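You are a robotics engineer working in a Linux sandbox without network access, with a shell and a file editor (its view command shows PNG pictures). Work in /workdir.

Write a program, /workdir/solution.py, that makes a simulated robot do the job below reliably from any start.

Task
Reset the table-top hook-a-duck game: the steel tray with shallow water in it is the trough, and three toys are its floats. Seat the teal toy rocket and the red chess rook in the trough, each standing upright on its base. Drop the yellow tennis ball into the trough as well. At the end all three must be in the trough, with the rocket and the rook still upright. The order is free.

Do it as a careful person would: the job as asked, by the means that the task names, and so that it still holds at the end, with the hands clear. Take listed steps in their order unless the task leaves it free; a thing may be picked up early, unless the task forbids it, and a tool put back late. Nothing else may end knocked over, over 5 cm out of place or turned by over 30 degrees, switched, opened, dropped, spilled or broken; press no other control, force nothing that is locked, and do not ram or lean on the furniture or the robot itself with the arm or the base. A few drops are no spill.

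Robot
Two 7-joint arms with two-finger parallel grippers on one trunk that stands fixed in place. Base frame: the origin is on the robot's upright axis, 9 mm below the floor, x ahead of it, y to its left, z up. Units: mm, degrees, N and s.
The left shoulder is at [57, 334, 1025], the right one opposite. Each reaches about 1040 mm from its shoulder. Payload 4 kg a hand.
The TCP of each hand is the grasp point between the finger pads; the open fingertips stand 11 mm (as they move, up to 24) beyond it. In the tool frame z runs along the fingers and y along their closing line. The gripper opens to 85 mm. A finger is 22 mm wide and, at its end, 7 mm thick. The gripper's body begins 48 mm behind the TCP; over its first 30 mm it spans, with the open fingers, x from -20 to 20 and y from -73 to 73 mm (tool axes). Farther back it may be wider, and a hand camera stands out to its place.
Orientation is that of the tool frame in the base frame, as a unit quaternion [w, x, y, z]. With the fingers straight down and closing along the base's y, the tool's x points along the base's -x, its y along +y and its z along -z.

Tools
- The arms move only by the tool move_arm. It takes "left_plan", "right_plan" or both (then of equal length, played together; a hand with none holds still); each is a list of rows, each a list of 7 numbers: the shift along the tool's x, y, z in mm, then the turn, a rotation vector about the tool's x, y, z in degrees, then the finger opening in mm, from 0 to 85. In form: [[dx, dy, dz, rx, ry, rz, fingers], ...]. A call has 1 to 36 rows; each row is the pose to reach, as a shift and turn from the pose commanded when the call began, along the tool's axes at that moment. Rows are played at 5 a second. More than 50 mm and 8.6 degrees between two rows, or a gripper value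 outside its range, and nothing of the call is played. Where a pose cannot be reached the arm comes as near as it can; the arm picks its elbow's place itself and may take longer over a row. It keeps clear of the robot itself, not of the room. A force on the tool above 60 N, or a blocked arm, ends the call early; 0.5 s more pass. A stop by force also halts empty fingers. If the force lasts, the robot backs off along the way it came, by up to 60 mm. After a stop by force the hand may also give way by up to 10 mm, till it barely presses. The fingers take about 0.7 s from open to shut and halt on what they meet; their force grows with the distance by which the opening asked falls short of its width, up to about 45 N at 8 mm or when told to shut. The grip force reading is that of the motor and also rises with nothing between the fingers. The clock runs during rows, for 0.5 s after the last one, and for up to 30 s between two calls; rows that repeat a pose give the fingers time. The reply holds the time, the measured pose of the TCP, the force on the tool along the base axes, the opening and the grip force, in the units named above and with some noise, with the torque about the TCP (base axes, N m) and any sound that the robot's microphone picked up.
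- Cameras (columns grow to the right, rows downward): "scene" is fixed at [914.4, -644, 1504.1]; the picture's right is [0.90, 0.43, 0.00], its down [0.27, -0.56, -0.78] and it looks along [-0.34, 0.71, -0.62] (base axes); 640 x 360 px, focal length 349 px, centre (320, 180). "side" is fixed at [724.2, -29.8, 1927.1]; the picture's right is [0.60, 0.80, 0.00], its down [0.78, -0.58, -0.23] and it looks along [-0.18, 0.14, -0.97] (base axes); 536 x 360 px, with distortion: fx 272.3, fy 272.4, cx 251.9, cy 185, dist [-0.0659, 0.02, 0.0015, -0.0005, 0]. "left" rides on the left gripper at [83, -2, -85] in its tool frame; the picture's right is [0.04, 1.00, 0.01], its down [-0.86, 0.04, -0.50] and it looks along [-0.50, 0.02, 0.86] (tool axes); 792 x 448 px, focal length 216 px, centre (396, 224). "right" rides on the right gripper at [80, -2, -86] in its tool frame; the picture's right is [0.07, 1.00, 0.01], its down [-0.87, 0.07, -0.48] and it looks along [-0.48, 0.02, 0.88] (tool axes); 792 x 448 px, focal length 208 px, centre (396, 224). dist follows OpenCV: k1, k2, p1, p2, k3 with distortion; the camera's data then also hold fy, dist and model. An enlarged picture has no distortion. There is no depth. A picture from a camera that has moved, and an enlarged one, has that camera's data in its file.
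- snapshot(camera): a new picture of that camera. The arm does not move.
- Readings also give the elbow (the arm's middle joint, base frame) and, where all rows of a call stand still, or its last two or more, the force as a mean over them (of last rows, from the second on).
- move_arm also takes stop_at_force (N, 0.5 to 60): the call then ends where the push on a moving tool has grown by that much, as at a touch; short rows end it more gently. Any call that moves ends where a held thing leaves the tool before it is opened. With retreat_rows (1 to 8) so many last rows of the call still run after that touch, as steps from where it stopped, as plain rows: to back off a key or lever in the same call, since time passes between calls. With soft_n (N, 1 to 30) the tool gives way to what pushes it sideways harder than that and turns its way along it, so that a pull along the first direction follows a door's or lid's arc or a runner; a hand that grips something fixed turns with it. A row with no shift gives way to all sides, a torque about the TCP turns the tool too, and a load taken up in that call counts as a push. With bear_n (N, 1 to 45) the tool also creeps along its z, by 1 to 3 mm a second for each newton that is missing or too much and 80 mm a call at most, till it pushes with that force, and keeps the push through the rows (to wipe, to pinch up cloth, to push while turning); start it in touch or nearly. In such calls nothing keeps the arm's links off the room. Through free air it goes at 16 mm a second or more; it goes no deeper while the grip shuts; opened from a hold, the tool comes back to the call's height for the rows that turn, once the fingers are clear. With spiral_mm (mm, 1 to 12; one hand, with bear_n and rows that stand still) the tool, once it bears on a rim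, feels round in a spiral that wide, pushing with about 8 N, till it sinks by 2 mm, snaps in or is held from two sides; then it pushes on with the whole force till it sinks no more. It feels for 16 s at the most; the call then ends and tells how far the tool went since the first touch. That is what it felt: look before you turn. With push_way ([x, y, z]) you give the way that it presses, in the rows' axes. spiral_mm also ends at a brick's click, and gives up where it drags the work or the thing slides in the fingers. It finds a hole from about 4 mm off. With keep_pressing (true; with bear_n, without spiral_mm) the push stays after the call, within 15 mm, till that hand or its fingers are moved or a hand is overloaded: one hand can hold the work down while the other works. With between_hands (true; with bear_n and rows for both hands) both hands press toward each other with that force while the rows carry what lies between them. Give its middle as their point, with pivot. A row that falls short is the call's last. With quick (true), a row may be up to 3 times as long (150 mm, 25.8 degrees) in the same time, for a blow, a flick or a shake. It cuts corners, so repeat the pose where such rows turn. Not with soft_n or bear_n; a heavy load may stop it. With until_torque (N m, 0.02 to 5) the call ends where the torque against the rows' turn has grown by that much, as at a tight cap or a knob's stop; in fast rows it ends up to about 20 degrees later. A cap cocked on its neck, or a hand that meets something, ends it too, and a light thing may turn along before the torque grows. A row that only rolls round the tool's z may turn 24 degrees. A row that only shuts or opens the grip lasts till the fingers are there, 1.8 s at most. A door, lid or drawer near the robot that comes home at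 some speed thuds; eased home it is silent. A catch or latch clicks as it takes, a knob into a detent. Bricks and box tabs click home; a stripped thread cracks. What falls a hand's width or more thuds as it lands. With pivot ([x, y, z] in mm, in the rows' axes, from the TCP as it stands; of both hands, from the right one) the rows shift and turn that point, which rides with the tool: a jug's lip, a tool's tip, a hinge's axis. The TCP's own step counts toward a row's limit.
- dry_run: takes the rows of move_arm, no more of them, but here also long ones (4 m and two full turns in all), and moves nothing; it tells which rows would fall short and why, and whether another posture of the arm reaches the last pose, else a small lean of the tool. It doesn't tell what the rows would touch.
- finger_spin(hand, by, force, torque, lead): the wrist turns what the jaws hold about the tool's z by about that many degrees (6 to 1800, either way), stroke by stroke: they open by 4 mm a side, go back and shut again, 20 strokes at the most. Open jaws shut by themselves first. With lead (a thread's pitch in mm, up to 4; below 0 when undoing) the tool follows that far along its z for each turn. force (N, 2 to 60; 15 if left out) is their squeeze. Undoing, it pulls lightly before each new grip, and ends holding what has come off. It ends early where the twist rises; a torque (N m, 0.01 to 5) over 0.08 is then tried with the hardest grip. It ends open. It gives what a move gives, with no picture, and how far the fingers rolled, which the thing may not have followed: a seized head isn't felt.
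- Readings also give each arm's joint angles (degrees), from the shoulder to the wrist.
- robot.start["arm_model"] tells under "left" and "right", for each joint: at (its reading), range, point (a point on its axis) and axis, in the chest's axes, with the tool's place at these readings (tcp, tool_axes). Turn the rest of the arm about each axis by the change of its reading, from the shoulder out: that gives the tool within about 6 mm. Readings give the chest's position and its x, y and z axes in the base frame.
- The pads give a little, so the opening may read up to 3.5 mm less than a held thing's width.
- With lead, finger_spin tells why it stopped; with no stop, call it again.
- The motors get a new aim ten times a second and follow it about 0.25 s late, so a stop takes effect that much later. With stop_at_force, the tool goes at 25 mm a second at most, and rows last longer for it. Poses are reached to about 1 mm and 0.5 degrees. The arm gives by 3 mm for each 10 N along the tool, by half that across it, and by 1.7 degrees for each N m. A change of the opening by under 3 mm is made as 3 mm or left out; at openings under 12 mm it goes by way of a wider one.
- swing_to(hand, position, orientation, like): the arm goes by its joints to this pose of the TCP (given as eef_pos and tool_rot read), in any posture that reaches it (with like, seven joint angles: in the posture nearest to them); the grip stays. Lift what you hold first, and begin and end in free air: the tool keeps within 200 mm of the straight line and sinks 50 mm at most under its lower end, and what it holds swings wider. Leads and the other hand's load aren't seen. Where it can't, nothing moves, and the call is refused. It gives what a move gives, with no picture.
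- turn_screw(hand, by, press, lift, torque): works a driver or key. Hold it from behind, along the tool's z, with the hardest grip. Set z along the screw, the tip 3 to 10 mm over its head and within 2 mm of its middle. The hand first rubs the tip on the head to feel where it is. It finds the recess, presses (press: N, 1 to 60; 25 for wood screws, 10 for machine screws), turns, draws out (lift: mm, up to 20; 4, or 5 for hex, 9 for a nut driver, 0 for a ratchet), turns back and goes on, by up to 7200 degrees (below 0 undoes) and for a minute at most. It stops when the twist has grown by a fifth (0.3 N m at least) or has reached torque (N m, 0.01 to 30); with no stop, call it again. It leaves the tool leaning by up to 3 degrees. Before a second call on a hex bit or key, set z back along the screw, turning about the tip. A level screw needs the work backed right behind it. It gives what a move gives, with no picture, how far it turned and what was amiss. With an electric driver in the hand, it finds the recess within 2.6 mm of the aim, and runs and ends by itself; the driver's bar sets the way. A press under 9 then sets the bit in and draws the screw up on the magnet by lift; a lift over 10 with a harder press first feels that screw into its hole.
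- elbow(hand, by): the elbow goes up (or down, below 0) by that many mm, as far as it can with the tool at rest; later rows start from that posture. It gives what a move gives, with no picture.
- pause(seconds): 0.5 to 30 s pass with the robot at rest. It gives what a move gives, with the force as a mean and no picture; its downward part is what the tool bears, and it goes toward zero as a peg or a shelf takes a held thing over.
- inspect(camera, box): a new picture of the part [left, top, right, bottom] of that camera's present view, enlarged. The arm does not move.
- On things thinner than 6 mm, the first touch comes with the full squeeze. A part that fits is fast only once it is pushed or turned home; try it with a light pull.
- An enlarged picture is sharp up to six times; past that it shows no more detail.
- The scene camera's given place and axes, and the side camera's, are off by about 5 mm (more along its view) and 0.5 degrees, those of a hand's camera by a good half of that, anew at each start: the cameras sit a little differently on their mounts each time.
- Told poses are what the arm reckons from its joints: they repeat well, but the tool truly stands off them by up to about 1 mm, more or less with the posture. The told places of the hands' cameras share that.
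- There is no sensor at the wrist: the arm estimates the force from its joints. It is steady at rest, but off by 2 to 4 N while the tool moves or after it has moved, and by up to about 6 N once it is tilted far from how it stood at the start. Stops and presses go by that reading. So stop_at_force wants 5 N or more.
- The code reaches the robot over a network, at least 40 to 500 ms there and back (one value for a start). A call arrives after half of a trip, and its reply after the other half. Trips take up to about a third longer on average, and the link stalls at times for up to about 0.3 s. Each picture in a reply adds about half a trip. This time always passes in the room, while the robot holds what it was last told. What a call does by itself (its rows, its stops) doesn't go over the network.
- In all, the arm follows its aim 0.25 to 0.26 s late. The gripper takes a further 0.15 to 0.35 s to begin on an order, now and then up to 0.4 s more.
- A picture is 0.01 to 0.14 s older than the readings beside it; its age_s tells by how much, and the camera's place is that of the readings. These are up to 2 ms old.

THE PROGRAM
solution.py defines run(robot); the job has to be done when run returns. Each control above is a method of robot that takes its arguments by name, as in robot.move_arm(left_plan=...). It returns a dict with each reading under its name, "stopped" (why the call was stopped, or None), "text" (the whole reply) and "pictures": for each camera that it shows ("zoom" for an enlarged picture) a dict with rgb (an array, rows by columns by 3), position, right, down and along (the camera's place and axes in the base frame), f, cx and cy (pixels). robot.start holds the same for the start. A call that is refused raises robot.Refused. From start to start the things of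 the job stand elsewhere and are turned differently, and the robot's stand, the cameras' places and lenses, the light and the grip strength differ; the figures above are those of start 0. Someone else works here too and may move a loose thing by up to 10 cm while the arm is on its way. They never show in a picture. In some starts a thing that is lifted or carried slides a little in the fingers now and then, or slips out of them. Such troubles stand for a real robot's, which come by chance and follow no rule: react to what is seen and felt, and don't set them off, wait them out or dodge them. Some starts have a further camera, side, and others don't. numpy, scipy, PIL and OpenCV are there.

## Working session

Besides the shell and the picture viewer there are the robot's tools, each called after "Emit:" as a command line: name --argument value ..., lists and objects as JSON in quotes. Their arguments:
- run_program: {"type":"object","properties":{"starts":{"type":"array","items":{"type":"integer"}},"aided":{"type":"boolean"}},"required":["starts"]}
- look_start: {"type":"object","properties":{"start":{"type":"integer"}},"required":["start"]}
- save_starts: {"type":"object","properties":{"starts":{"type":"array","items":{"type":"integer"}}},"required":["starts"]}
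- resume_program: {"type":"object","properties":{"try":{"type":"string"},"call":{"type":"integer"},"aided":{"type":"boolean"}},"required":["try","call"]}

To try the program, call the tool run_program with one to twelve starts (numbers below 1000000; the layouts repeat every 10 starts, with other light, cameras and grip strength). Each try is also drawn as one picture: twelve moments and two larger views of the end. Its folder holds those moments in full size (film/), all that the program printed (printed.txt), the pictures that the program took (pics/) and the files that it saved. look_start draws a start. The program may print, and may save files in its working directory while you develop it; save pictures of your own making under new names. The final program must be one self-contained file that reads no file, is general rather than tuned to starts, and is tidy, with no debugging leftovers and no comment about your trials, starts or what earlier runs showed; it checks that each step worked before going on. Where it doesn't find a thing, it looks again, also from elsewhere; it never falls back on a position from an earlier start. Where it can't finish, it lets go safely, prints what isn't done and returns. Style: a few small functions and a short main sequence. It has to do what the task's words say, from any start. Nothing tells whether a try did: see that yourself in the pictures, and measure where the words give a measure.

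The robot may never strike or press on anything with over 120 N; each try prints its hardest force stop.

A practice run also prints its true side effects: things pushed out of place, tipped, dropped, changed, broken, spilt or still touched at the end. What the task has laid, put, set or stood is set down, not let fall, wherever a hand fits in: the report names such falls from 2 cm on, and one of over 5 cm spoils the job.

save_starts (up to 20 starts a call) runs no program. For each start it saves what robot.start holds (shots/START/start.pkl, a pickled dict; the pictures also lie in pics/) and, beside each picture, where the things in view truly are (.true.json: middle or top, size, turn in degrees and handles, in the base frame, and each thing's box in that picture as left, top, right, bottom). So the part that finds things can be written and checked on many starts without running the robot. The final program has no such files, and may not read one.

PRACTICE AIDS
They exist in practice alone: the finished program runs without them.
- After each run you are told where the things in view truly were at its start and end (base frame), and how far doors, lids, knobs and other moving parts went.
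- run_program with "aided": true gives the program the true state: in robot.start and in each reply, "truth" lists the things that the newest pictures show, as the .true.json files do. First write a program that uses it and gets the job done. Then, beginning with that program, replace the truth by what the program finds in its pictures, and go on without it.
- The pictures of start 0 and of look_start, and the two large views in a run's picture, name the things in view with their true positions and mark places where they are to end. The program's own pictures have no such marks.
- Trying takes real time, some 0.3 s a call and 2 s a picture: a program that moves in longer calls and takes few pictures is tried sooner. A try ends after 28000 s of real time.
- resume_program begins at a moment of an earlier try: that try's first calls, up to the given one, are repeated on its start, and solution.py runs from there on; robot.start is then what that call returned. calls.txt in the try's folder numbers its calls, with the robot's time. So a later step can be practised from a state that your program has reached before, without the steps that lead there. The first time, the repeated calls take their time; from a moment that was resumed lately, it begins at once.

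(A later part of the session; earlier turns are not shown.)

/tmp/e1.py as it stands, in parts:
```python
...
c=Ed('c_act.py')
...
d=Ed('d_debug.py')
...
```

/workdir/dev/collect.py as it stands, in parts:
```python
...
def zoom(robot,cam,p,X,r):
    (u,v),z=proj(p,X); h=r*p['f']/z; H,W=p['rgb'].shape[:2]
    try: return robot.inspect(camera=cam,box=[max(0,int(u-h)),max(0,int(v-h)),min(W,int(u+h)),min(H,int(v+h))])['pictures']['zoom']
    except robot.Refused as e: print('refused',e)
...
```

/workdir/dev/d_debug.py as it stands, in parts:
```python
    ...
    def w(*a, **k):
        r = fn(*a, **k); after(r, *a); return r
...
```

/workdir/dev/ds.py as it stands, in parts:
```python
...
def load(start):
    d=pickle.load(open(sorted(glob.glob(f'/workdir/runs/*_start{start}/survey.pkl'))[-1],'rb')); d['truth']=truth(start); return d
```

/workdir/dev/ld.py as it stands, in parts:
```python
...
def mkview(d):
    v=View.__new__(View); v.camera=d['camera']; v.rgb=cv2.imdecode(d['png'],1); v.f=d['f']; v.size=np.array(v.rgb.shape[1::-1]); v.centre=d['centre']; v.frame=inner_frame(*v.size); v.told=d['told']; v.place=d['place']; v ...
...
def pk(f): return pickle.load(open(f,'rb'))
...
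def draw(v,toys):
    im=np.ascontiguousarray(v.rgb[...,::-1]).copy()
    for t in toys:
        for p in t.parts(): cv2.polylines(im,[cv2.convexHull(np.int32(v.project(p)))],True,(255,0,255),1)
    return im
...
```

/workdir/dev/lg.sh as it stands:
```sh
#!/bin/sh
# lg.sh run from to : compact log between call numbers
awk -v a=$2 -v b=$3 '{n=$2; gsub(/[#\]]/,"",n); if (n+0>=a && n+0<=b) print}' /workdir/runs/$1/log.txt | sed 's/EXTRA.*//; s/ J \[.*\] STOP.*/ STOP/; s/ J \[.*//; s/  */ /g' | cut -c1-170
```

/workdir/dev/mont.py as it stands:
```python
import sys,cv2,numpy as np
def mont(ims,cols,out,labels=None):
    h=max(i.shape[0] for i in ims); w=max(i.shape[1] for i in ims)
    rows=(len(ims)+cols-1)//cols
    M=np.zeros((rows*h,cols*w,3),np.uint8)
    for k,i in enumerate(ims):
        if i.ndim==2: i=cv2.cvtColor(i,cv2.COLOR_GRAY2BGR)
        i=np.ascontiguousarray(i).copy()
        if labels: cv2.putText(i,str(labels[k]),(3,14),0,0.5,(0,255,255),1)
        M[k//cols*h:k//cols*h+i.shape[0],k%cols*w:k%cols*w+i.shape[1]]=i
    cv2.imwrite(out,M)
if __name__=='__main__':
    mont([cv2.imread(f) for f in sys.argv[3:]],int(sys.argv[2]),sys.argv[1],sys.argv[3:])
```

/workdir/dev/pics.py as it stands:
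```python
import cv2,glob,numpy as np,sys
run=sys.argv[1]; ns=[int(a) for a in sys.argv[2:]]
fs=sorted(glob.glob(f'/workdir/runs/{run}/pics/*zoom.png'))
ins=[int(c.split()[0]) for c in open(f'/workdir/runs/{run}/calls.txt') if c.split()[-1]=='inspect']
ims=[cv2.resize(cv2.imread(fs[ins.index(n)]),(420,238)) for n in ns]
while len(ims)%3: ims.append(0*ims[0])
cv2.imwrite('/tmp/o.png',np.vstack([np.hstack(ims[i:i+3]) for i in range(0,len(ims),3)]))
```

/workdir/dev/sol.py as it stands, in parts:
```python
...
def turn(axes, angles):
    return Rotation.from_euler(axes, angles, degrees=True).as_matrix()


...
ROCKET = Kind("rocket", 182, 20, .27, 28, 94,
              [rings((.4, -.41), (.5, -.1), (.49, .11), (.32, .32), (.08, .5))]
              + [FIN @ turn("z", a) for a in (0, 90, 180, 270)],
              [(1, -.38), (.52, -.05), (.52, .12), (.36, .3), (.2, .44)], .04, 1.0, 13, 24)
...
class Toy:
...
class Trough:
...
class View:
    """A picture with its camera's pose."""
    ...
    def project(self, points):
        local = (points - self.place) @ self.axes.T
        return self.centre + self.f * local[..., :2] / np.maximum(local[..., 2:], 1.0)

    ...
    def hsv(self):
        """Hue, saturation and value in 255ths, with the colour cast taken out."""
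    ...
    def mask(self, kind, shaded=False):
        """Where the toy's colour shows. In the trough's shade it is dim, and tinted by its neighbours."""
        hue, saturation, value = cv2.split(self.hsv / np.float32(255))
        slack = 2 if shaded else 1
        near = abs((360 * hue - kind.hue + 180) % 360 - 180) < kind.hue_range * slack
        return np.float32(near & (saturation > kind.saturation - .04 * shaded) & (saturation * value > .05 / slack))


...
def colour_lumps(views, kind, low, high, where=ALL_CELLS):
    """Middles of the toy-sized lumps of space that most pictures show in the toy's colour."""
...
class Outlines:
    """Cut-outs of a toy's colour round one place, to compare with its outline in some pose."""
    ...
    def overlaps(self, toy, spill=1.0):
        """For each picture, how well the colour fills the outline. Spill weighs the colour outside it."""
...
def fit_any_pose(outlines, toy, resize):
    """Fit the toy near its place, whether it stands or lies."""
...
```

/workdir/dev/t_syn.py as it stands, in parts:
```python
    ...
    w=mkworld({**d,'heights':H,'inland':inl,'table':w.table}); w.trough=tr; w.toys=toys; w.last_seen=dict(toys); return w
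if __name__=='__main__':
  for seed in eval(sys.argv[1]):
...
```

View /tmp/o.png

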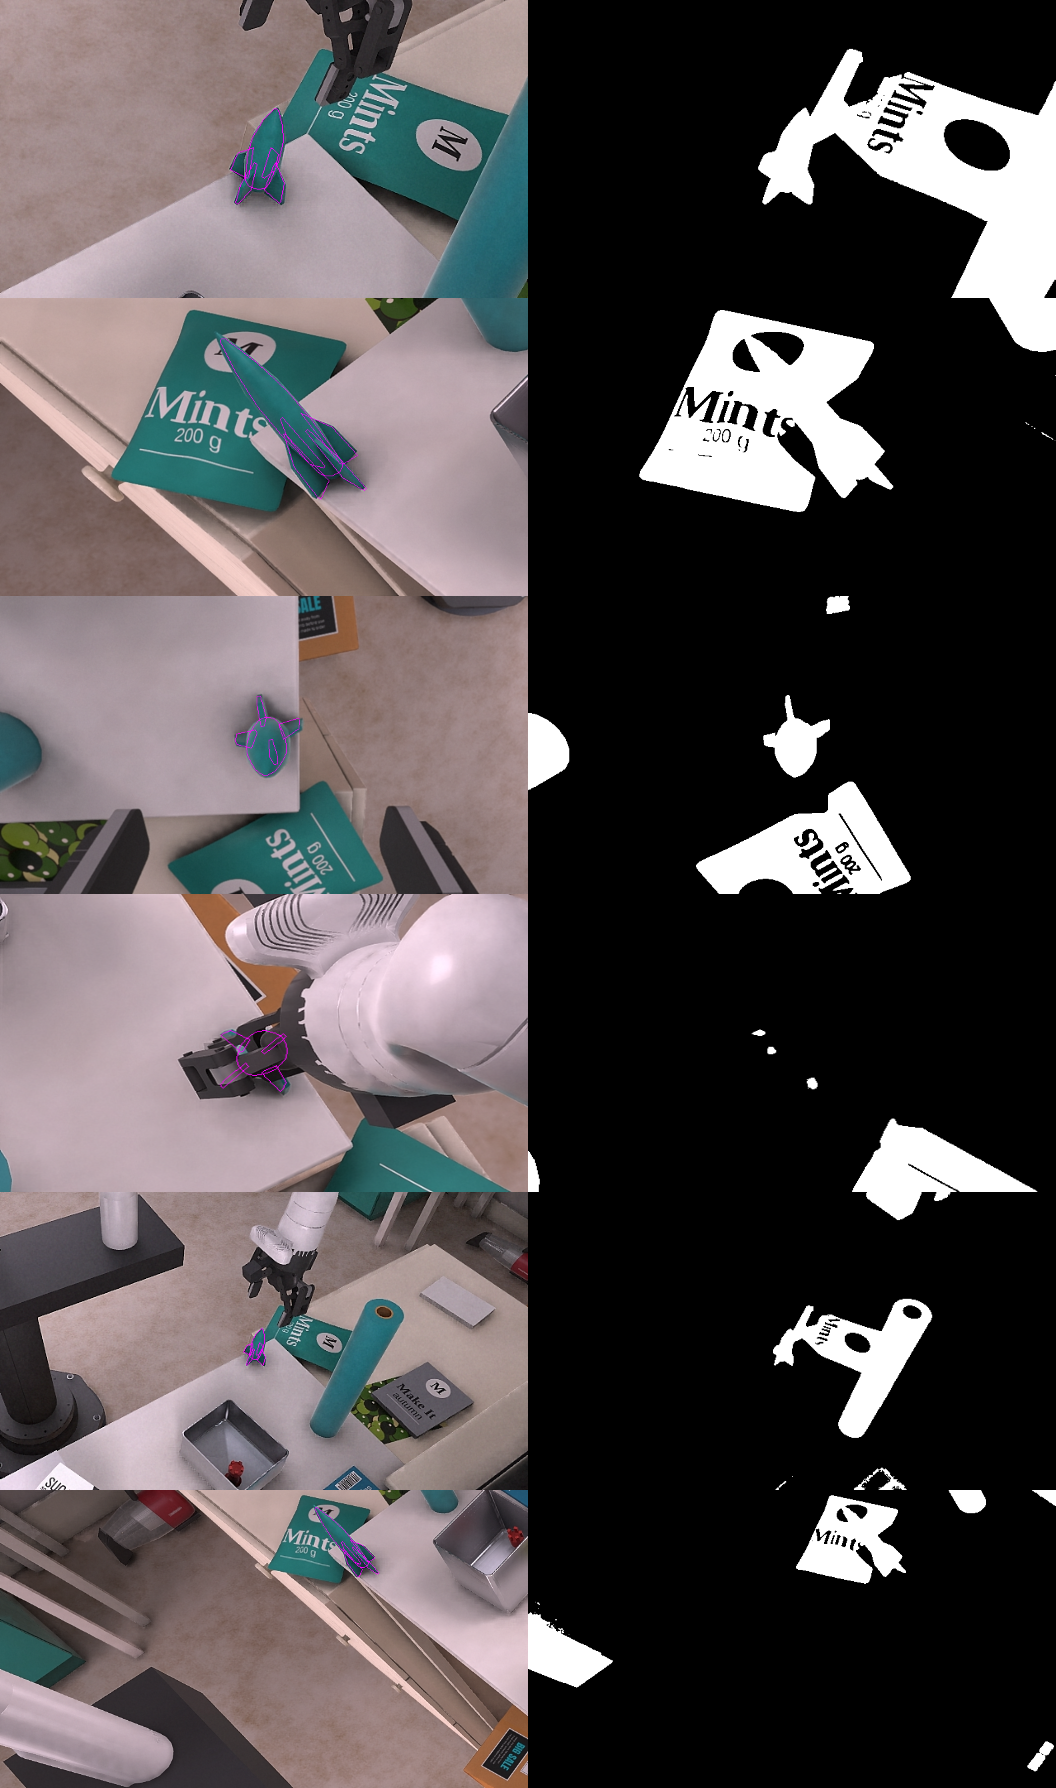

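```bash
cd /workdir/dev; grep -n 'plan ball' ../runs/016_start103/log.txt | head; n=$(grep 'plan ball' ../runs/016_start103/log.txt | head -1 | sed 's/.*#\([0-9]*\)\].*/\1/'); ./lg.sh 016_start103 $n 250 | grep -v route; ls ../shots | tr '\n' ' '; ls ../runs/*/views_4*.pkl | wc -l
```

```text
77:[193 #120] plan ball left cost 1.11 pitch -50 yaw 172.5 goal [639.7 293.2 785.8] lean 0
91:[217 #148] plan ball left cost 0.41 pitch -50 yaw -172.5 goal [639.8 293.7 784.2] lean 0
104:[238 #171] plan ball left cost 0.41 pitch 50 yaw 7.5 goal [639.8 293.8 783.9] lean 0
117:[263 #194] plan ball left cost 1.43 pitch 50 yaw 7.5 goal [639.8 293.8 783.9] lean 0
[193 #120] recheck 1.2 rocket[593.4 246.7 786.1] lean 0 head 0 d52 h93 m0.96 
[193 #120] plan ball left cost 1.11 pitch -50 yaw 172.5 goal [639.7 293.2 785.8] lean 0
[193 #121] mv left [854.1, -88.2, 872.0] w 84.7 F [-1.4, 2.1, 0.3]
[202 #125] recheck 1.3 ball[859.9 -90.3 770.7] lean 0 head 0 d63 h63 m0.96 
[202 #126] mv left [853.8, -88.3, 870.9] w 76.8 F [-1.4, 1.1, 0.6]
[206 #127] mv left [853.7, -90.0, 861.2] w 76.8 F [0.0, 2.4, 1.9]
[208 #128] mv left [854.4, -89.5, 775.8] w 76.8 F [1.1, 3.2, 0.4]
[212 #130] mv left [854.4, -88.9, 886.2] w 76.8 F [1.7, 2.0, 0.6]
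[215 #131] mv left [854.3, -89.0, 886.0] w 84.7 F [1.7, 2.1, 0.5]
[217 #134] recheck 0.6 trough[615.6 282.1 803.7] yaw 25.6 [143.8 115.7] m0.42 
[217 #137] recheck 1.1 rook[581.1 296.3 766.9] lean 0 head -0 d30 h56 m0.96 
[217 #140] recheck 0.6 rocket[592.9 246.8 785.9] lean 0 head 0 d52 h93 m0.97 
[217 #148] find ball[860.8 -30.3 770.3] lean 0 head 0 d64 h64 m0.95
[217 #148] recheck 60.0 ball[860.8 -30.3 770.3] lean 0 head 0 d64 h64 m0.95 
[217 #148] plan ball left cost 0.41 pitch -50 yaw -172.5 goal [639.8 293.7 784.2] lean 0
[217 #149] mv left [855.2, -31.7, 870.0] w 84.7 F [-0.5, -0.7, 1.6]
[226 #153] recheck 0.6 ball[861. -30.8 770.7] lean 0 head 0 d63 h63 m0.95 
[226 #154] mv left [855.1, -31.6, 869.8] w 78.1 F [-0.1, -1.3, 2.0]
[228 #155] mv left [854.5, -31.7, 861.3] w 78.1 F [0.1, 3.5, 3.1]
[230 #156] mv left [855.1, -32.0, 786.1] w 78.1 F [1.3, 1.6, 2.3] STOP
[234 #157] mv left [855.8, -31.0, 886.1] w 78.1 F [0.7, 3.2, -0.8]
[237 #158] mv left [856.2, -30.8, 885.2] w 84.7 F [0.6, 2.4, 1.0]
[238 #161] recheck 0.2 trough[615.5 282.2 803.7] yaw 25.6 [143.8 115.7] m0.42 
[238 #164] recheck 0.4 rook[580.9 296.6 767. ] lean 0 head -0 d30 h56 m0.96 
[238 #167] recheck 0.2 rocket[593. 246.8 786. ] lean 0 head 0 d52 h93 m0.97 
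[238 #171] recheck 1.0 ball[861.3 -29.9 770.3] lean 0 head 0 d63 h63 m0.95 
[238 #171] plan ball left cost 0.41 pitch 50 yaw 7.5 goal [639.8 293.8 783.9] lean 0
[238 #172] mv left [853.8, -30.8, 870.2] w 84.7 F [-1.3, 3.6, 2.2]
[250 #176] recheck 1.5 ball[861. -29.6 771.7] lean 0 head 0 d63 h63 m0.97 
[250 #177] mv left [854.0, -30.7, 870.7] w 78.1 F [-1.3, 3.7, 2.2]
[253 #178] mv left [855.4, -30.3, 861.9] w 78.1 F [-1.5, 3.4, 0.8]
[254 #179] mv left [854.5, -31.8, 784.9] w 78.1 F [-1.9, 1.5, 2.7] STOP
[259 #180] mv left [855.5, -29.3, 886.3] w 78.1 F [2.2, 2.3, 1.2]
[261 #181] mv left [855.2, -29.8, 886.5] w 84.7 F [2.1, 2.4, 1.5]
[263 #184] recheck 0.0 trough[615.5 282.2 803.7] yaw 25.6 [143.8 115.7] m0.42 
[263 #187] recheck 0.4 rook[581. 296.2 767.2] lean 0 head -0 d30 h56 m0.96 
[263 #190] recheck 0.5 rocket[592.9 246.6 785.6] lean 0 head 0 d52 h93 m0.97 
[263 #194] recheck 0.9 ball[861.2 -29.1 772.4] lean 0 head 0 d63 h63 m0.96 
[263 #194] plan ball left cost 1.43 pitch 50 yaw 7.5 goal [639.8 293.8 783.9] lean 0
[263 #195] mv left [855.3, -30.3, 871.5] w 84.7 F [-2.6, 2.3, 1.4]
[269 #199] recheck 0.8 ball[861. -28.9 771.6] lean 0 head 0 d63 h63 m0.96 
[269 #200] mv left [855.5, -29.9, 871.9] w 78.1 F [-2.6, 2.2, 1.4]
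[272 #201] mv left [855.4, -30.1, 861.5] w 78.1 F [1.0, 2.6, 3.1]
[274 #202] mv left [854.1, -31.2, 782.7] w 78.1 F [0.1, 1.9, 11.4]
[278 #204] mv left [854.5, -29.6, 777.0] w 55.7 F [0.3, 2.3, 2.7]
[281 #205] mv left [854.7, -29.6, 776.8] w 56.1 F [0.4, 2.2, 2.7]
[282 #206] mv left [854.3, -29.1, 872.2] w 56.3 F [1.0, 1.0, -1.1]
[284 #206] put 0.19 [639.1 291.7 789.9] [-0.7 -5. -7.5]
[284 #207] mv left [640.4, 292.1, 884.2] w 56.1 F [1.5, -0.5, 0.9]
[290 #211] recheck 0.5 trough[615.6 281.9 803.7] yaw 25.4 [143.8 115.7] m0.36 
[290 #215] in_hand CHANGED [ -0.8 -0. -13.3] 0.0 ball[635.5 292.7 884.5] lean 46 head -7 d63 h63 m0.92 
[290 #215] put 0.55 [638.7 296. 784.2] [ 8.7 -5. 60. ]
[290 #216] mv left [639.4, 295.7, 879.9] w 56.1 F [2.1, -0.8, -0.5]
[298 #217] mv left [637.9, 295.8, 795.4] w 56.1 F [1.2, 0.8, 0.1]
[303 #218] mv left [639.2, 296.3, 784.7] w 56.1 F [-0.1, -0.7, 1.6]
[305 #219] mv left [639.1, 296.2, 784.8] w 68.9 F [1.3, 0.1, 1.5]
[306 #220] mv left [638.9, 296.4, 885.2] w 68.9 F [1.5, 0.3, -0.4]
[309 #221] mv left [638.9, 296.6, 885.0] w 85.1 F [1.3, 0.3, 0.0]
[311 #225] recheck 0.2 trough[615.5 282. 803.7] yaw 25.5 [143.8 115.7] m0.41 
[311 #229] recheck 0.5 rook[580.6 295.9 767.1] lean 0 head -0 d30 h56 m0.94 
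[311 #233] recheck 0.3 rocket[592.8 246.4 785.7] lean 0 head 0 d52 h93 m0.96 
[311 #241] find ball[635.1 290.9 769.8] lean 0 head 0 d63 h63 m0.98
[311 #241] recheck 14.9 ball[635.1 290.9 769.8] lean 0 head 0 d63 h63 m0.98 
[311 #242] mv left [439.9, 541.5, 1209.2] w 85.1 F [1.9, 1.9, 0.2]
[322 #242] real 610.9861459732056
0 1 10 11 12 13 14 15 16 17 18 19 2 3 4 5 6 7 8 9 69
```

View /workdir/runs/016_start103/film.png

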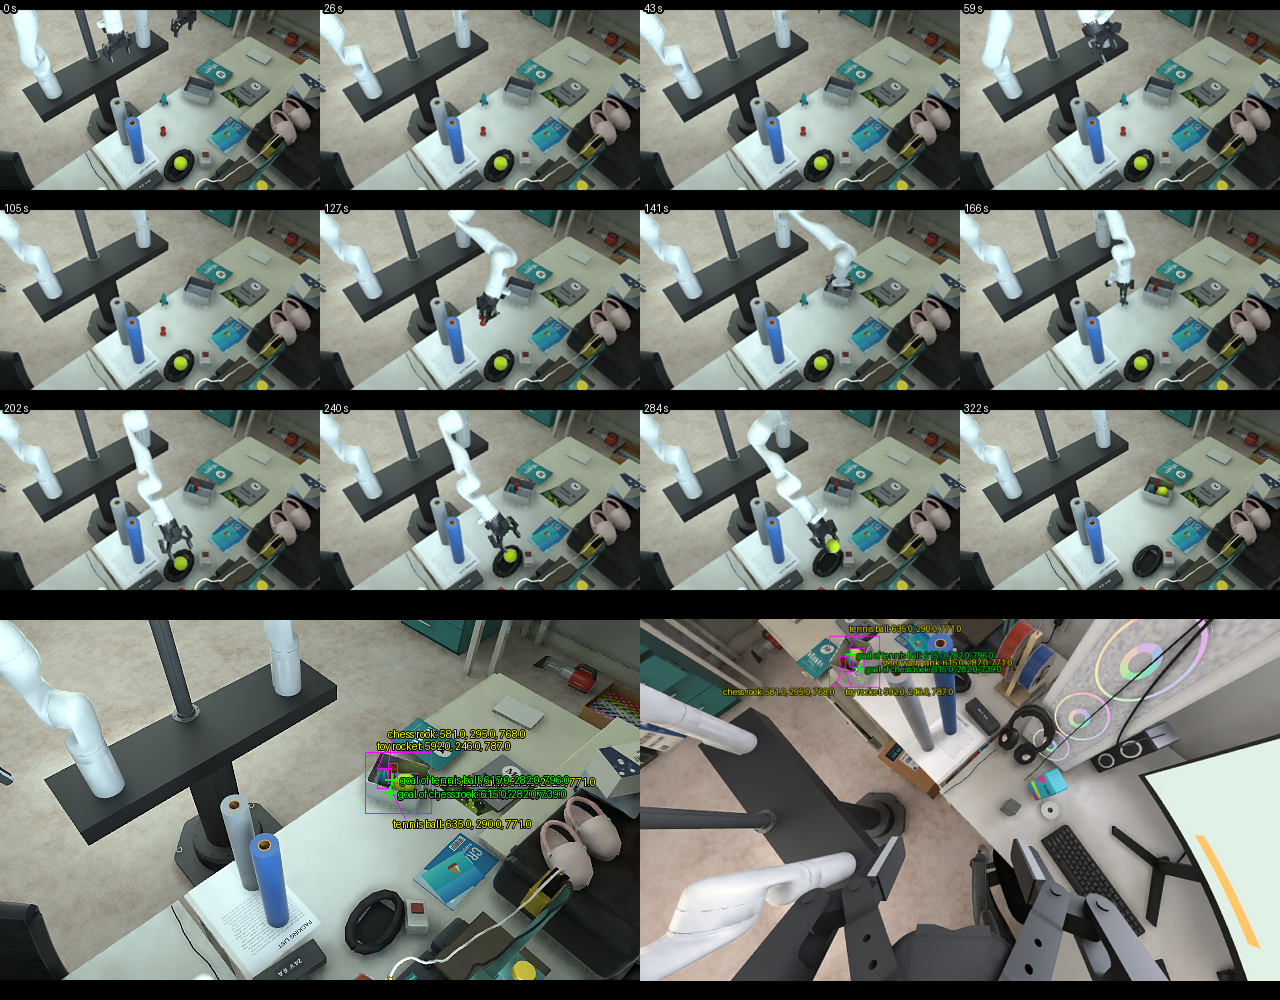

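```bash
cd /workdir/dev; ./lg.sh 016_start101 82 190 | grep -v route | awk '!/mv (left|right) .*12[01][0-9]\.[0-9]\] w 8/' | cut -c1-150; echo; ./lg.sh 016_start100 82 125 | grep -v route | grep -v ' mv '
```

```text
[166 #84] recheck 1.9 rocket[638.6 258.8 708.2] lean 0 head 0 d52 h84 m0.94 
[166 #85] mv left [638.9, 257.7, 818.1] w 50.4 F [-0.2, -0.8, -1.5]
[170 #86] mv left [639.0, 259.5, 809.3] w 50.4 F [0.7, 0.1, -0.2]
[172 #87] mv left [638.0, 258.0, 724.5] w 50.4 F [0.1, 0.0, 0.3]
[177 #89] mv left [638.6, 258.0, 725.1] w 28.3 F [0.1, -0.1, 0.6]
[179 #90] mv left [638.6, 258.0, 725.1] w 28.3 F [0.1, -0.1, 0.6]
[181 #91] mv left [639.1, 258.4, 819.2] w 25.6 F [0.9, -0.9, -1.3]
[183 #91] put 0.18 [650.8 81.4 727.6] [ -0. -0.2 -116.8]
[183 #92] mv left [639.1, 255.5, 819.5] w 20.4 F [0.5, 0.3, -1.2] STOP
[184 #93] mv left [639.1, 255.7, 819.3] w 0.0 F [0.4, 0.5, -1.2]
[186 #94] mv left [639.1, 255.7, 819.3] w 12.0 F [0.3, 0.6, -1.2]
[188 #95] mv left [639.1, 255.7, 819.3] w 84.8 F [0.5, 0.5, -1.2]
[191 #98] recheck 1.0 trough[681.7 53.2 727.7] yaw 107.4 [147. 117.4] m0.41 
[191 #102] recheck 1.8 rook[697.9 89.5 695.1] lean 0 head 0 d31 h51 m0.93 
[261 #143] find rook[697.3 89.5 695.4] lean 0 head -91 d31 h51 m0.93
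[261 #143] find rocket[642.9 253.1 706.8] lean 0 head 137 d50 h81 m0.92
[261 #143] find ball[ 872.3 -158.8 701.4] lean 0 head 0 d68 h68 m0.96
[261 #143] world table 666.1 trough[682.1 53. 727.7] yaw 107.3 [147. 117.4] m0.48 rook[697.3 89.5 695.4] lean 0 head 0 d31 h51 m0.93 | rocket[642.9 25
[261 #143] plan rocket left cost 0.12 pitch 0 yaw -180.0 goal [648.4 76.4 709.6] lean 0
[261 #144] swing right [439.8, -539.7, 1210.3] w 85.2 F [0.5, 1.7, 2.0]
[298 #145] mv left [641.4, 252.4, 817.4] w 84.8 F [0.6, -0.4, -0.3]
[303 #149] recheck 2.1 rocket[643.6 253.6 707.7] lean 0 head 0 d53 h83 m0.95 
[303 #150] mv left [641.3, 252.7, 817.6] w 50.9 F [0.5, -0.4, -0.3]
[307 #151] mv left [643.1, 253.3, 809.3] w 50.9 F [1.2, -0.1, -0.2]
[309 #152] mv left [644.3, 254.0, 723.9] w 50.9 F [1.0, 0.1, 0.2]
[314 #154] mv left [644.4, 253.9, 723.5] w 28.8 F [1.2, 0.0, 0.2]
[317 #155] mv left [644.4, 253.9, 723.5] w 28.8 F [1.1, 0.1, 0.3]
[318 #156] mv left [644.9, 253.7, 819.5] w 28.8 F [1.1, -1.4, -2.0]
[320 #156] put 0.29 [648.8 76.9 727.1] [ -0.2 -0.1 -129.3]
[320 #157] mv left [647.6, 76.4, 821.0] w 28.8 F [0.0, -0.2, -0.1]
[323 #161] recheck 0.8 trough[682. 53.8 727.7] yaw 107.3 [147. 117.4] m0.36 
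[323 #165] in_hand same rocket[647.2 75.9 804.8] lean 0 head -71 d53 h83 m0.95 
[323 #165] put 0.29 [648.7 77.7 727.1] [ -0.2 -0.1 -129.3]
[323 #166] mv left [649.2, 78.3, 821.7] w 28.8 F [0.3, 0.0, -0.5]
[330 #167] mv left [648.9, 77.1, 739.7] w 28.8 F [-0.2, 0.2, -0.1]
[335 #168] mv left [649.0, 77.0, 727.1] w 28.8 F [0.5, 0.3, 0.2] STOP
[338 #169] mv left [648.1, 77.3, 727.2] w 41.2 F [0.7, 0.4, -0.4]
[340 #170] mv left [648.9, 77.2, 816.3] w 41.2 F [0.8, 0.6, -0.7]
[342 #171] mv left [648.8, 77.2, 815.8] w 85.2 F [0.7, 0.9, -0.6]
[344 #175] recheck 0.5 trough[682.3 53.6 727.7] yaw 107.2 [147. 117.4] m0.43 
[344 #179] recheck 1.3 rook[698.3 90.1 695.9] lean 0 head 0 d31 h51 m0.91 
[344 #183] recheck 1.6 rocket[647.9 77.8 711.3] lean 0 head 0 d53 h83 m0.93 
[344 #183] plan ball right cost 0.23 pitch 30 yaw 7.5 goal [690.5 27.3 709.6] lean 0
[357 #185] mv right [868.4, -159.9, 802.9] w 85.2 F [0.8, 0.7, 1.9]
[363 #189] recheck 1.3 ball[ 872.1 -159.1 700.1] lean 0 head 0 d65 h65 m0.96 
[363 #190] mv right [868.3, -160.2, 803.1] w 79.2 F [0.8, 0.7, 1.7]

[144 #86] recheck 1.7 rocket[856.7 151.1 787.8] lean 0 head 0 d53 h95 m0.91 
[156 #95] recheck 1.3 trough[707.5 8.3 812.2] yaw 173.3 [149.9 121.2] m0.35 
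[156 #99] recheck 0.5 rook[744.9 30.7 773.8] lean 0 head 0 d31 h59 m0.89 
[156 #103] recheck 0.6 rocket[856.6 151.6 787.8] lean 0 head 0 d53 h95 m0.92 
[156 #103] plan rocket left cost 0.43 pitch -35 yaw 172.5 goal [737.8 -17.2 793. ] lean 0
[165 #112] find rocket[857. 150.7 786.7] lean 1 head -51 d53 h95 m0.92
[165 #112] recheck 1.7 rocket[857. 150.7 786.7] lean 0 head -0 d53 h95 m0.92 
[186 #119] put 0.21 [735.7 -10. 807.4] [-33.8 -9.7 106.3]
[196 #125] recheck 1.9 trough[707.1 8.8 812.2] yaw 172.6 [149.9 121.2] m0.30 
```

```bash
cd /workdir/dev; ./lg.sh 016_start100 80 92; python3 pics.py 016_start100 84 85 86 90 116 107 2>&1 | tail -1; sed -n 84,92p ../runs/016_start100/calls.txt
```

```text
[132 #80] recheck 2.2 rook[745. 30.2 774. ] lean 0 head 0 d31 h59 m0.93 
[132 #80] plan rocket left cost 0.29 pitch 35 yaw -7.5 goal [737.6 -20.6 791.3] lean 0
[132 #80] route 0.00 top 467
[132 #81] mv right [437.9, -538.9, 1210.6] w 85.2 F [1.5, 0.0, 1.3]
[139 #81] route 0.39 top 467
[139 #82] mv left [849.5, 148.1, 897.2] w 85.2 F [-4.3, -1.6, 0.5]
[144 #86] recheck 1.7 rocket[856.7 151.1 787.8] lean 0 head 0 d53 h95 m0.91 
[144 #87] mv left [849.4, 148.5, 897.0] w 50.3 F [-4.3, -1.4, 0.1]
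[146 #88] mv left [849.5, 148.2, 887.3] w 50.3 F [-1.0, 0.6, -1.0]
[148 #89] mv left [850.0, 148.3, 802.7] w 50.3 F [0.9, 0.1, 0.2]
[152 #91] mv left [850.4, 148.3, 892.6] w 50.3 F [0.6, -1.4, -1.0]
[154 #92] mv left [850.5, 148.1, 892.7] w 85.2 F [0.0, -2.2, -0.2]
84 144.1 s inspect
85 144.2 s inspect
86 144.3 s inspect
87 146.2 s move_arm
88 147.6 s move_arm
89 152.3 s move_arm
90 152.4 s inspect
91 154.4 s move_arm
92 156.2 s move_arm
```

View /tmp/o.png

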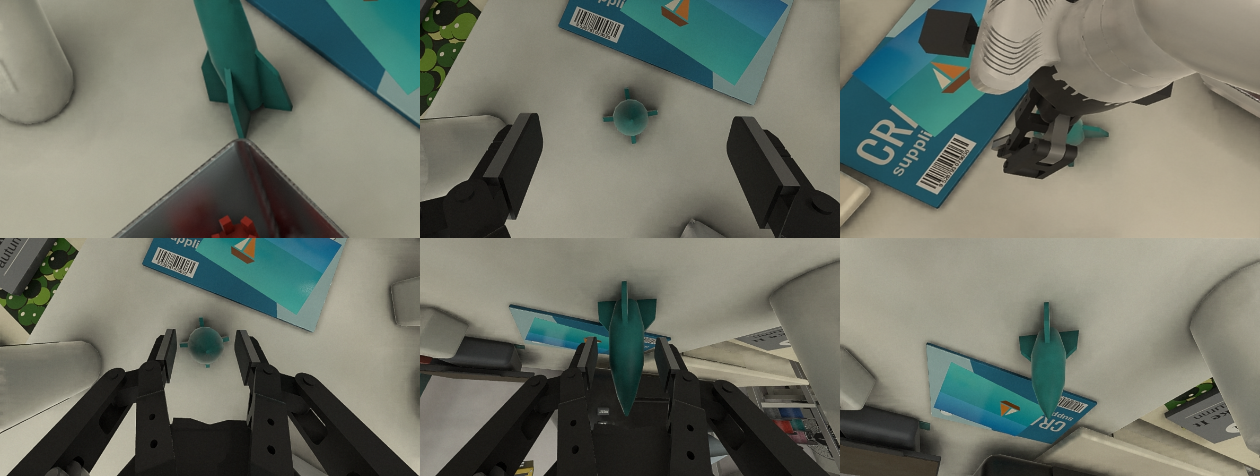

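```bash
cd /workdir/dev; cat > t_h.py <<'EOF'
from ld import *
import json
def picview(run,n):
    fs=sorted(glob.glob(f'/workdir/runs/{run}/pics/*zoom.png'))
    ins=[int(c.split()[0]) for c in open(f'/workdir/runs/{run}/calls.txt') if c.split()[-1]=='inspect']
    f=fs[ins.index(n)]; d=json.load(open(f[:-4]+'.json')); d['rgb']=cv2.imread(f)[...,::-1].copy()
    return View('x',d)
if __name__=='__main__':
    v=picview('016_start100',90)
    t=Toy(ROCKET,np.array([856.7,151.1,787.8]),turn('z',-14),26.5,95)
    o=Outlines([v],t); print(o.overlaps(t,0))
    u=v.project(t.middle).astype(int); print(v.hsv[u[1]-30:u[1]+31:10,u[0]-30:u[0]+31:10].transpose(2,0,1)*np.array([360/255,1/255,1/255])[:,None,None])
    cv2.imwrite('/tmp/o.png',np.hstack([draw(v,[t]),cv2.cvtColor(np.uint8(v.mask(ROCKET)*255),cv2.COLOR_GRAY2BGR)])[:330])
EOF
python3 t_h.py
```

```text
[0.59]
[[[ 86.12 165.18 158.12 189.18 184.94 192.   196.24]
  [121.41 172.24 183.53 186.35 184.94 183.53  98.82]
  [124.24 173.65 180.71 182.12 182.12 184.94 187.76]
  [183.53 177.88 180.71 179.29 179.29 184.94 183.53]
  [176.47 182.12 179.29 180.71 180.71 180.71 183.53]
  [153.88 179.29 182.12 180.71 183.53 183.53 183.53]
  [194.82 192.   184.94 180.71 183.53 180.71 149.65]]

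 [[  0.02   0.01   0.07   0.22   0.13   0.01   0.02]
  [  0.01   0.09   0.21   0.37   0.44   0.35   0.01]
  [  0.04   0.19   0.33   0.51   0.6    0.44   0.18]
  [  0.09   0.26   0.44   0.53   0.63   0.53   0.24]
  [  0.08   0.38   0.53   0.53   0.67   0.6    0.33]
  [  0.04   0.16   0.34   0.38   0.45   0.42   0.13]
  [  0.02   0.06   0.13   0.13   0.15   0.12   0.01]]

 [[  0.39   0.31   0.21   0.34   0.24   0.29   0.33]
  [  0.32   0.38   0.3    0.27   0.29   0.35   0.27]
  [  0.24   0.28   0.25   0.25   0.24   0.29   0.37]
  [  0.3    0.23   0.24   0.23   0.24   0.25   0.3 ]
  [  0.31   0.2    0.2    0.22   0.23   0.23   0.26]
  [  0.4    0.25   0.23   0.21   0.26   0.25   0.33]
  [  0.46   0.44   0.33   0.29   0.3    0.34   0.45]]]
```

View /tmp/o.png

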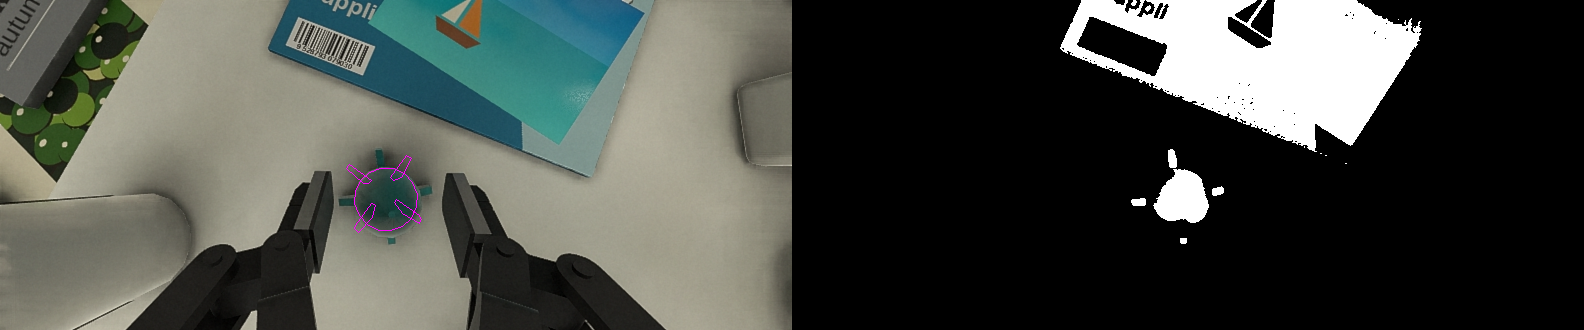

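```bash
cd /workdir/dev; cat t_band.py | head -40; cat > t_b2.py <<'EOF'
from ld import *
import sol,json
P={}
def overlaps(self, toy, spill=1.0):
    parts, overlaps = toy.parts(), []
    for place, to_cut, mask, seen, trust in self.cuts:
        drawn = np.zeros((3 * self.SIZE, 3 * self.SIZE), np.uint8)
        for part in parts:
            p = (part - place) @ to_cut.T
            cv2.fillConvexPoly(drawn, cv2.convexHull(np.int32(48 * p[:, :2] / p[:, 2:] + 16)), 255, shift=4)
        drawn = cv2.resize(drawn, mask.shape, interpolation=cv2.INTER_AREA) * seen / 255
        near = np.maximum(cv2.dilate(drawn, P['k']), P['far'])
        shared = np.minimum(drawn, mask)
        overlaps.append(shared.sum() / ((drawn + spill * trust * near * (mask - shared)).sum() + 1))
    return np.array(overlaps)
Outlines.overlaps=overlaps
def setp(r,far): P['k']=cv2.getStructuringElement(cv2.MORPH_ELLIPSE,(2*r+1,)*2); P['far']=far
MODES=[(1,1),(5,0),(8,0),(5,.1)]
if __name__=='__main__':
  fsx=sorted(glob.glob('../runs/*/views_4?.pkl'))[int(sys.argv[1])::2]
  for f in fsx:
    try:
        V=[mkview(d) for d in pk(f)]; w=pk(f.replace('views','world')); tr=Trough(*w['trough']); true=[t for t in w['toys'] if t['kind']=='rocket'][0]['middle']
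    except Exception as e: continue
    pl=colour_lumps(V,ROCKET,w['table']-60,w['table']+120); out=[]
    O=[(Outlines(V,t,tr),t) for t in [Toy(ROCKET,m,np.eye(3),28,94) for m in pl]]
    for m in MODES:
        setp(*m); fits=[fit_any_pose(o,t,.2) for o,t in O]
        good=[t for t in fits if np.linalg.norm(t.middle-true)<8 and t.lean<12]; bad=[t.match for t in fits if np.linalg.norm(t.middle-true)>=8 or t.lean>=12]
        out+=[max([t.match for t in good],default=0),max(bad,default=0)]
    print(f.split('/')[2],len(pl),' '.join(f'{x:.2f}' for x in out),flush=True)
EOF
export OMP_NUM_THREADS=1 OPENBLAS_NUM_THREADS=1; (python3 t_b2.py 0 > /tmp/b0.txt 2>&1 &); (python3 t_b2.py 1 > /tmp/b1.txt 2>&1 &) ; sleep 570; cat /tmp/b0.txt /tmp/b1.txt
```

```text
from ld import *
import sol
FAR=float(sys.argv[1]); KER=cv2.getStructuringElement(cv2.MORPH_RECT,(11,11))
def overlaps(self, toy, spill=1.0):
    parts, overlaps = toy.parts(), []
    for place, to_cut, mask, seen, trust in self.cuts:
        drawn = np.zeros((3 * self.SIZE, 3 * self.SIZE), np.uint8)
        for part in parts:
            p = (part - place) @ to_cut.T
            cv2.fillConvexPoly(drawn, cv2.convexHull(np.int32(48 * p[:, :2] / p[:, 2:] + 16)), 255, shift=4)
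        drawn = cv2.resize(drawn, mask.shape, interpolation=cv2.INTER_AREA)
        near = FAR + (1-FAR)/255*np.float32(cv2.dilate(drawn,KER))
        drawn = drawn * seen / 255
        shared = np.minimum(drawn, mask)
        overlaps.append(shared.sum() / ((drawn + spill * near * trust * (mask - shared)).sum() + 1))
    return np.array(overlaps)
Outlines.overlaps=overlaps
out={}
for d in sorted(glob.glob('/workdir/runs/010*')+glob.glob('/workdir/runs/00[89]*2')):
    f=glob.glob(d+'/views_4?.pkl')[0]; vs=[mkview(v) for v in pk(f)]; w=pk(sorted(glob.glob(d+'/plan_??.pkl'))[0])[0]; tr=Trough(*w['trough'][:3],68)
    for k in (ROOK,ROCKET):
        tm=[t for t in w['toys'] if t['kind']==k.name][0]['middle']; r=[]
        for m in colour_lumps(vs,k,w['table']-10,w['table']+120):
            t=Toy(k,m,np.eye(3),k.radius,k.height); o=Outlines(vs,t,tr); g=fit_any_pose(o,t,True)
            r.append((np.linalg.norm(g.middle-tm)<15,np.sort(o.overlaps(g))[::-1],g.lean,g.bottom-w['table'],g.radius/k.radius,g.height/k.height,g.middle))
        out[d[-2:],k.name]=r
pickle.dump(out,open(f'/tmp/band{FAR}.pkl','wb'))
Traceback (most recent call last):
  File "/workdir/dev/t_b2.py", line 26, in <module>
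    O=[(Outlines(V,t,tr),t) for t in [Toy(ROCKET,m,np.eye(3),28,94) for m in pl]]
        ~~~~~~~~^^^^^^^^
  File "/workdir/dev/sol.py", line 411, in __init__
    self.cuts = [self.cut(view, toy) for view in views if view.sees(toy.middle)]
                 ~~~~~~~~^^^^^^^^^^^
  File "/workdir/dev/sol.py", line 433, in cut
    seen = np.maximum(paint(paint(seen, self.walls, .15, 1, 0), self.blockers, .5, 1, 0), mask)
                            ~~~~~^^^^^^^^^^^^^^^^^^^^^^^^^^^^^
  File "/workdir/dev/sol.py", line 425, in paint
    for (u, v, depth), radius in zip((spheres[:, :3] - view.place) @ to_cut.T, spheres[:, 3]):
                                      ~~~~~~~^^^^^^^
IndexError: too many indices for array: array is 1-dimensional, but 2 were indexed
Traceback (most recent call last):
  File "/workdir/dev/t_b2.py", line 26, in <module>
    O=[(Outlines(V,t,tr),t) for t in [Toy(ROCKET,m,np.eye(3),28,94) for m in pl]]
        ~~~~~~~~^^^^^^^^
  File "/workdir/dev/sol.py", line 411, in __init__
    self.cuts = [self.cut(view, toy) for view in views if view.sees(toy.middle)]
                 ~~~~~~~~^^^^^^^^^^^
  File "/workdir/dev/sol.py", line 433, in cut
    seen = np.maximum(paint(paint(seen, self.walls, .15, 1, 0), self.blockers, .5, 1, 0), mask)
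                            ~~~~~^^^^^^^^^^^^^^^^^^^^^^^^^^^^^
  File "/workdir/dev/sol.py", line 425, in paint
    for (u, v, depth), radius in zip((spheres[:, :3] - view.place) @ to_cut.T, spheres[:, 3]):
                                      ~~~~~~~^^^^^^^
IndexError: too many indices for array: array is 1-dimensional, but 2 were indexed
```

```bash
cd /workdir/dev; sed -i "s/tr=Trough(\*w\['trough'\])/tr=Trough(*w['trough'][:3],68)/" t_b2.py; export OMP_NUM_THREADS=1 OPENBLAS_NUM_THREADS=1; python3 t_b2.py 0 > /tmp/b0.txt 2>&1 & python3 t_b2.py 1 > /tmp/b1.txt 2>&1; wait; cat /tmp/b0.txt /tmp/b1.txt | sort
```

```text
Still running in the background as job /tmp/bash_jobs.1000/9b1cedcbbfbf (pid 6915).
```

```bash
sleep 200; cat /tmp/b0.txt /tmp/b1.txt | sort | sed 's/_start/ /'
```

```text
007 34 6 0.93 0.76 0.93 0.84 0.93 0.82 0.93 0.83
008 40 6 0.93 0.62 0.93 0.81 0.93 0.77 0.93 0.77
008 41 6 0.90 0.67 0.90 0.83 0.90 0.79 0.90 0.79
008 42 6 0.88 0.70 0.89 0.81 0.89 0.77 0.88 0.80
008 43 6 0.90 0.62 0.90 0.84 0.90 0.79 0.90 0.79
008 45 6 0.93 0.62 0.93 0.77 0.93 0.71 0.93 0.70
009 46 6 0.91 0.73 0.91 0.84 0.91 0.81 0.91 0.81
009 47 6 0.94 0.73 0.94 0.79 0.94 0.79 0.94 0.81
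009 48 6 0.91 0.58 0.92 0.79 0.91 0.74 0.91 0.73
009 49 6 0.88 0.71 0.88 0.85 0.88 0.83 0.88 0.83
009 52 6 0.85 0.55 0.85 0.78 0.85 0.80 0.85 0.77
009 56 6 0.91 0.66 0.91 0.84 0.91 0.81 0.91 0.78
009 57 6 0.93 0.76 0.93 0.83 0.93 0.80 0.93 0.82
009 58 4 0.89 0.74 0.90 0.77 0.89 0.75 0.89 0.74
010 58 6 0.91 0.77 0.91 0.82 0.91 0.79 0.91 0.78
010 60 6 0.92 0.71 0.92 0.83 0.92 0.80 0.92 0.81
010 61 6 0.91 0.74 0.91 0.80 0.91 0.78 0.91 0.78
010 63 6 0.91 0.61 0.91 0.83 0.91 0.78 0.91 0.77
010 64 6 0.93 0.75 0.93 0.83 0.93 0.80 0.93 0.83
010 65 6 0.91 0.62 0.91 0.82 0.91 0.79 0.90 0.70
010 66 6 0.91 0.58 0.91 0.79 0.91 0.75 0.91 0.75
010 67 6 0.94 0.83 0.94 0.87 0.94 0.86 0.94 0.87
010 69 6 0.88 0.66 0.88 0.84 0.88 0.81 0.88 0.82
011 58 6 0.91 0.70 0.90 0.79 0.90 0.76 0.90 0.74
011 62 6 0.82 0.61 0.84 0.80 0.82 0.75 0.81 0.77
011 70 6 0.92 0.60 0.92 0.80 0.92 0.76 0.92 0.76
011 71 6 0.91 0.63 0.91 0.81 0.91 0.76 0.91 0.75
011 73 6 0.89 0.61 0.89 0.80 0.89 0.75 0.89 0.73
011 74 6 0.91 0.67 0.91 0.82 0.91 0.78 0.91 0.78
011 79 6 0.90 0.72 0.90 0.86 0.90 0.84 0.90 0.84
```

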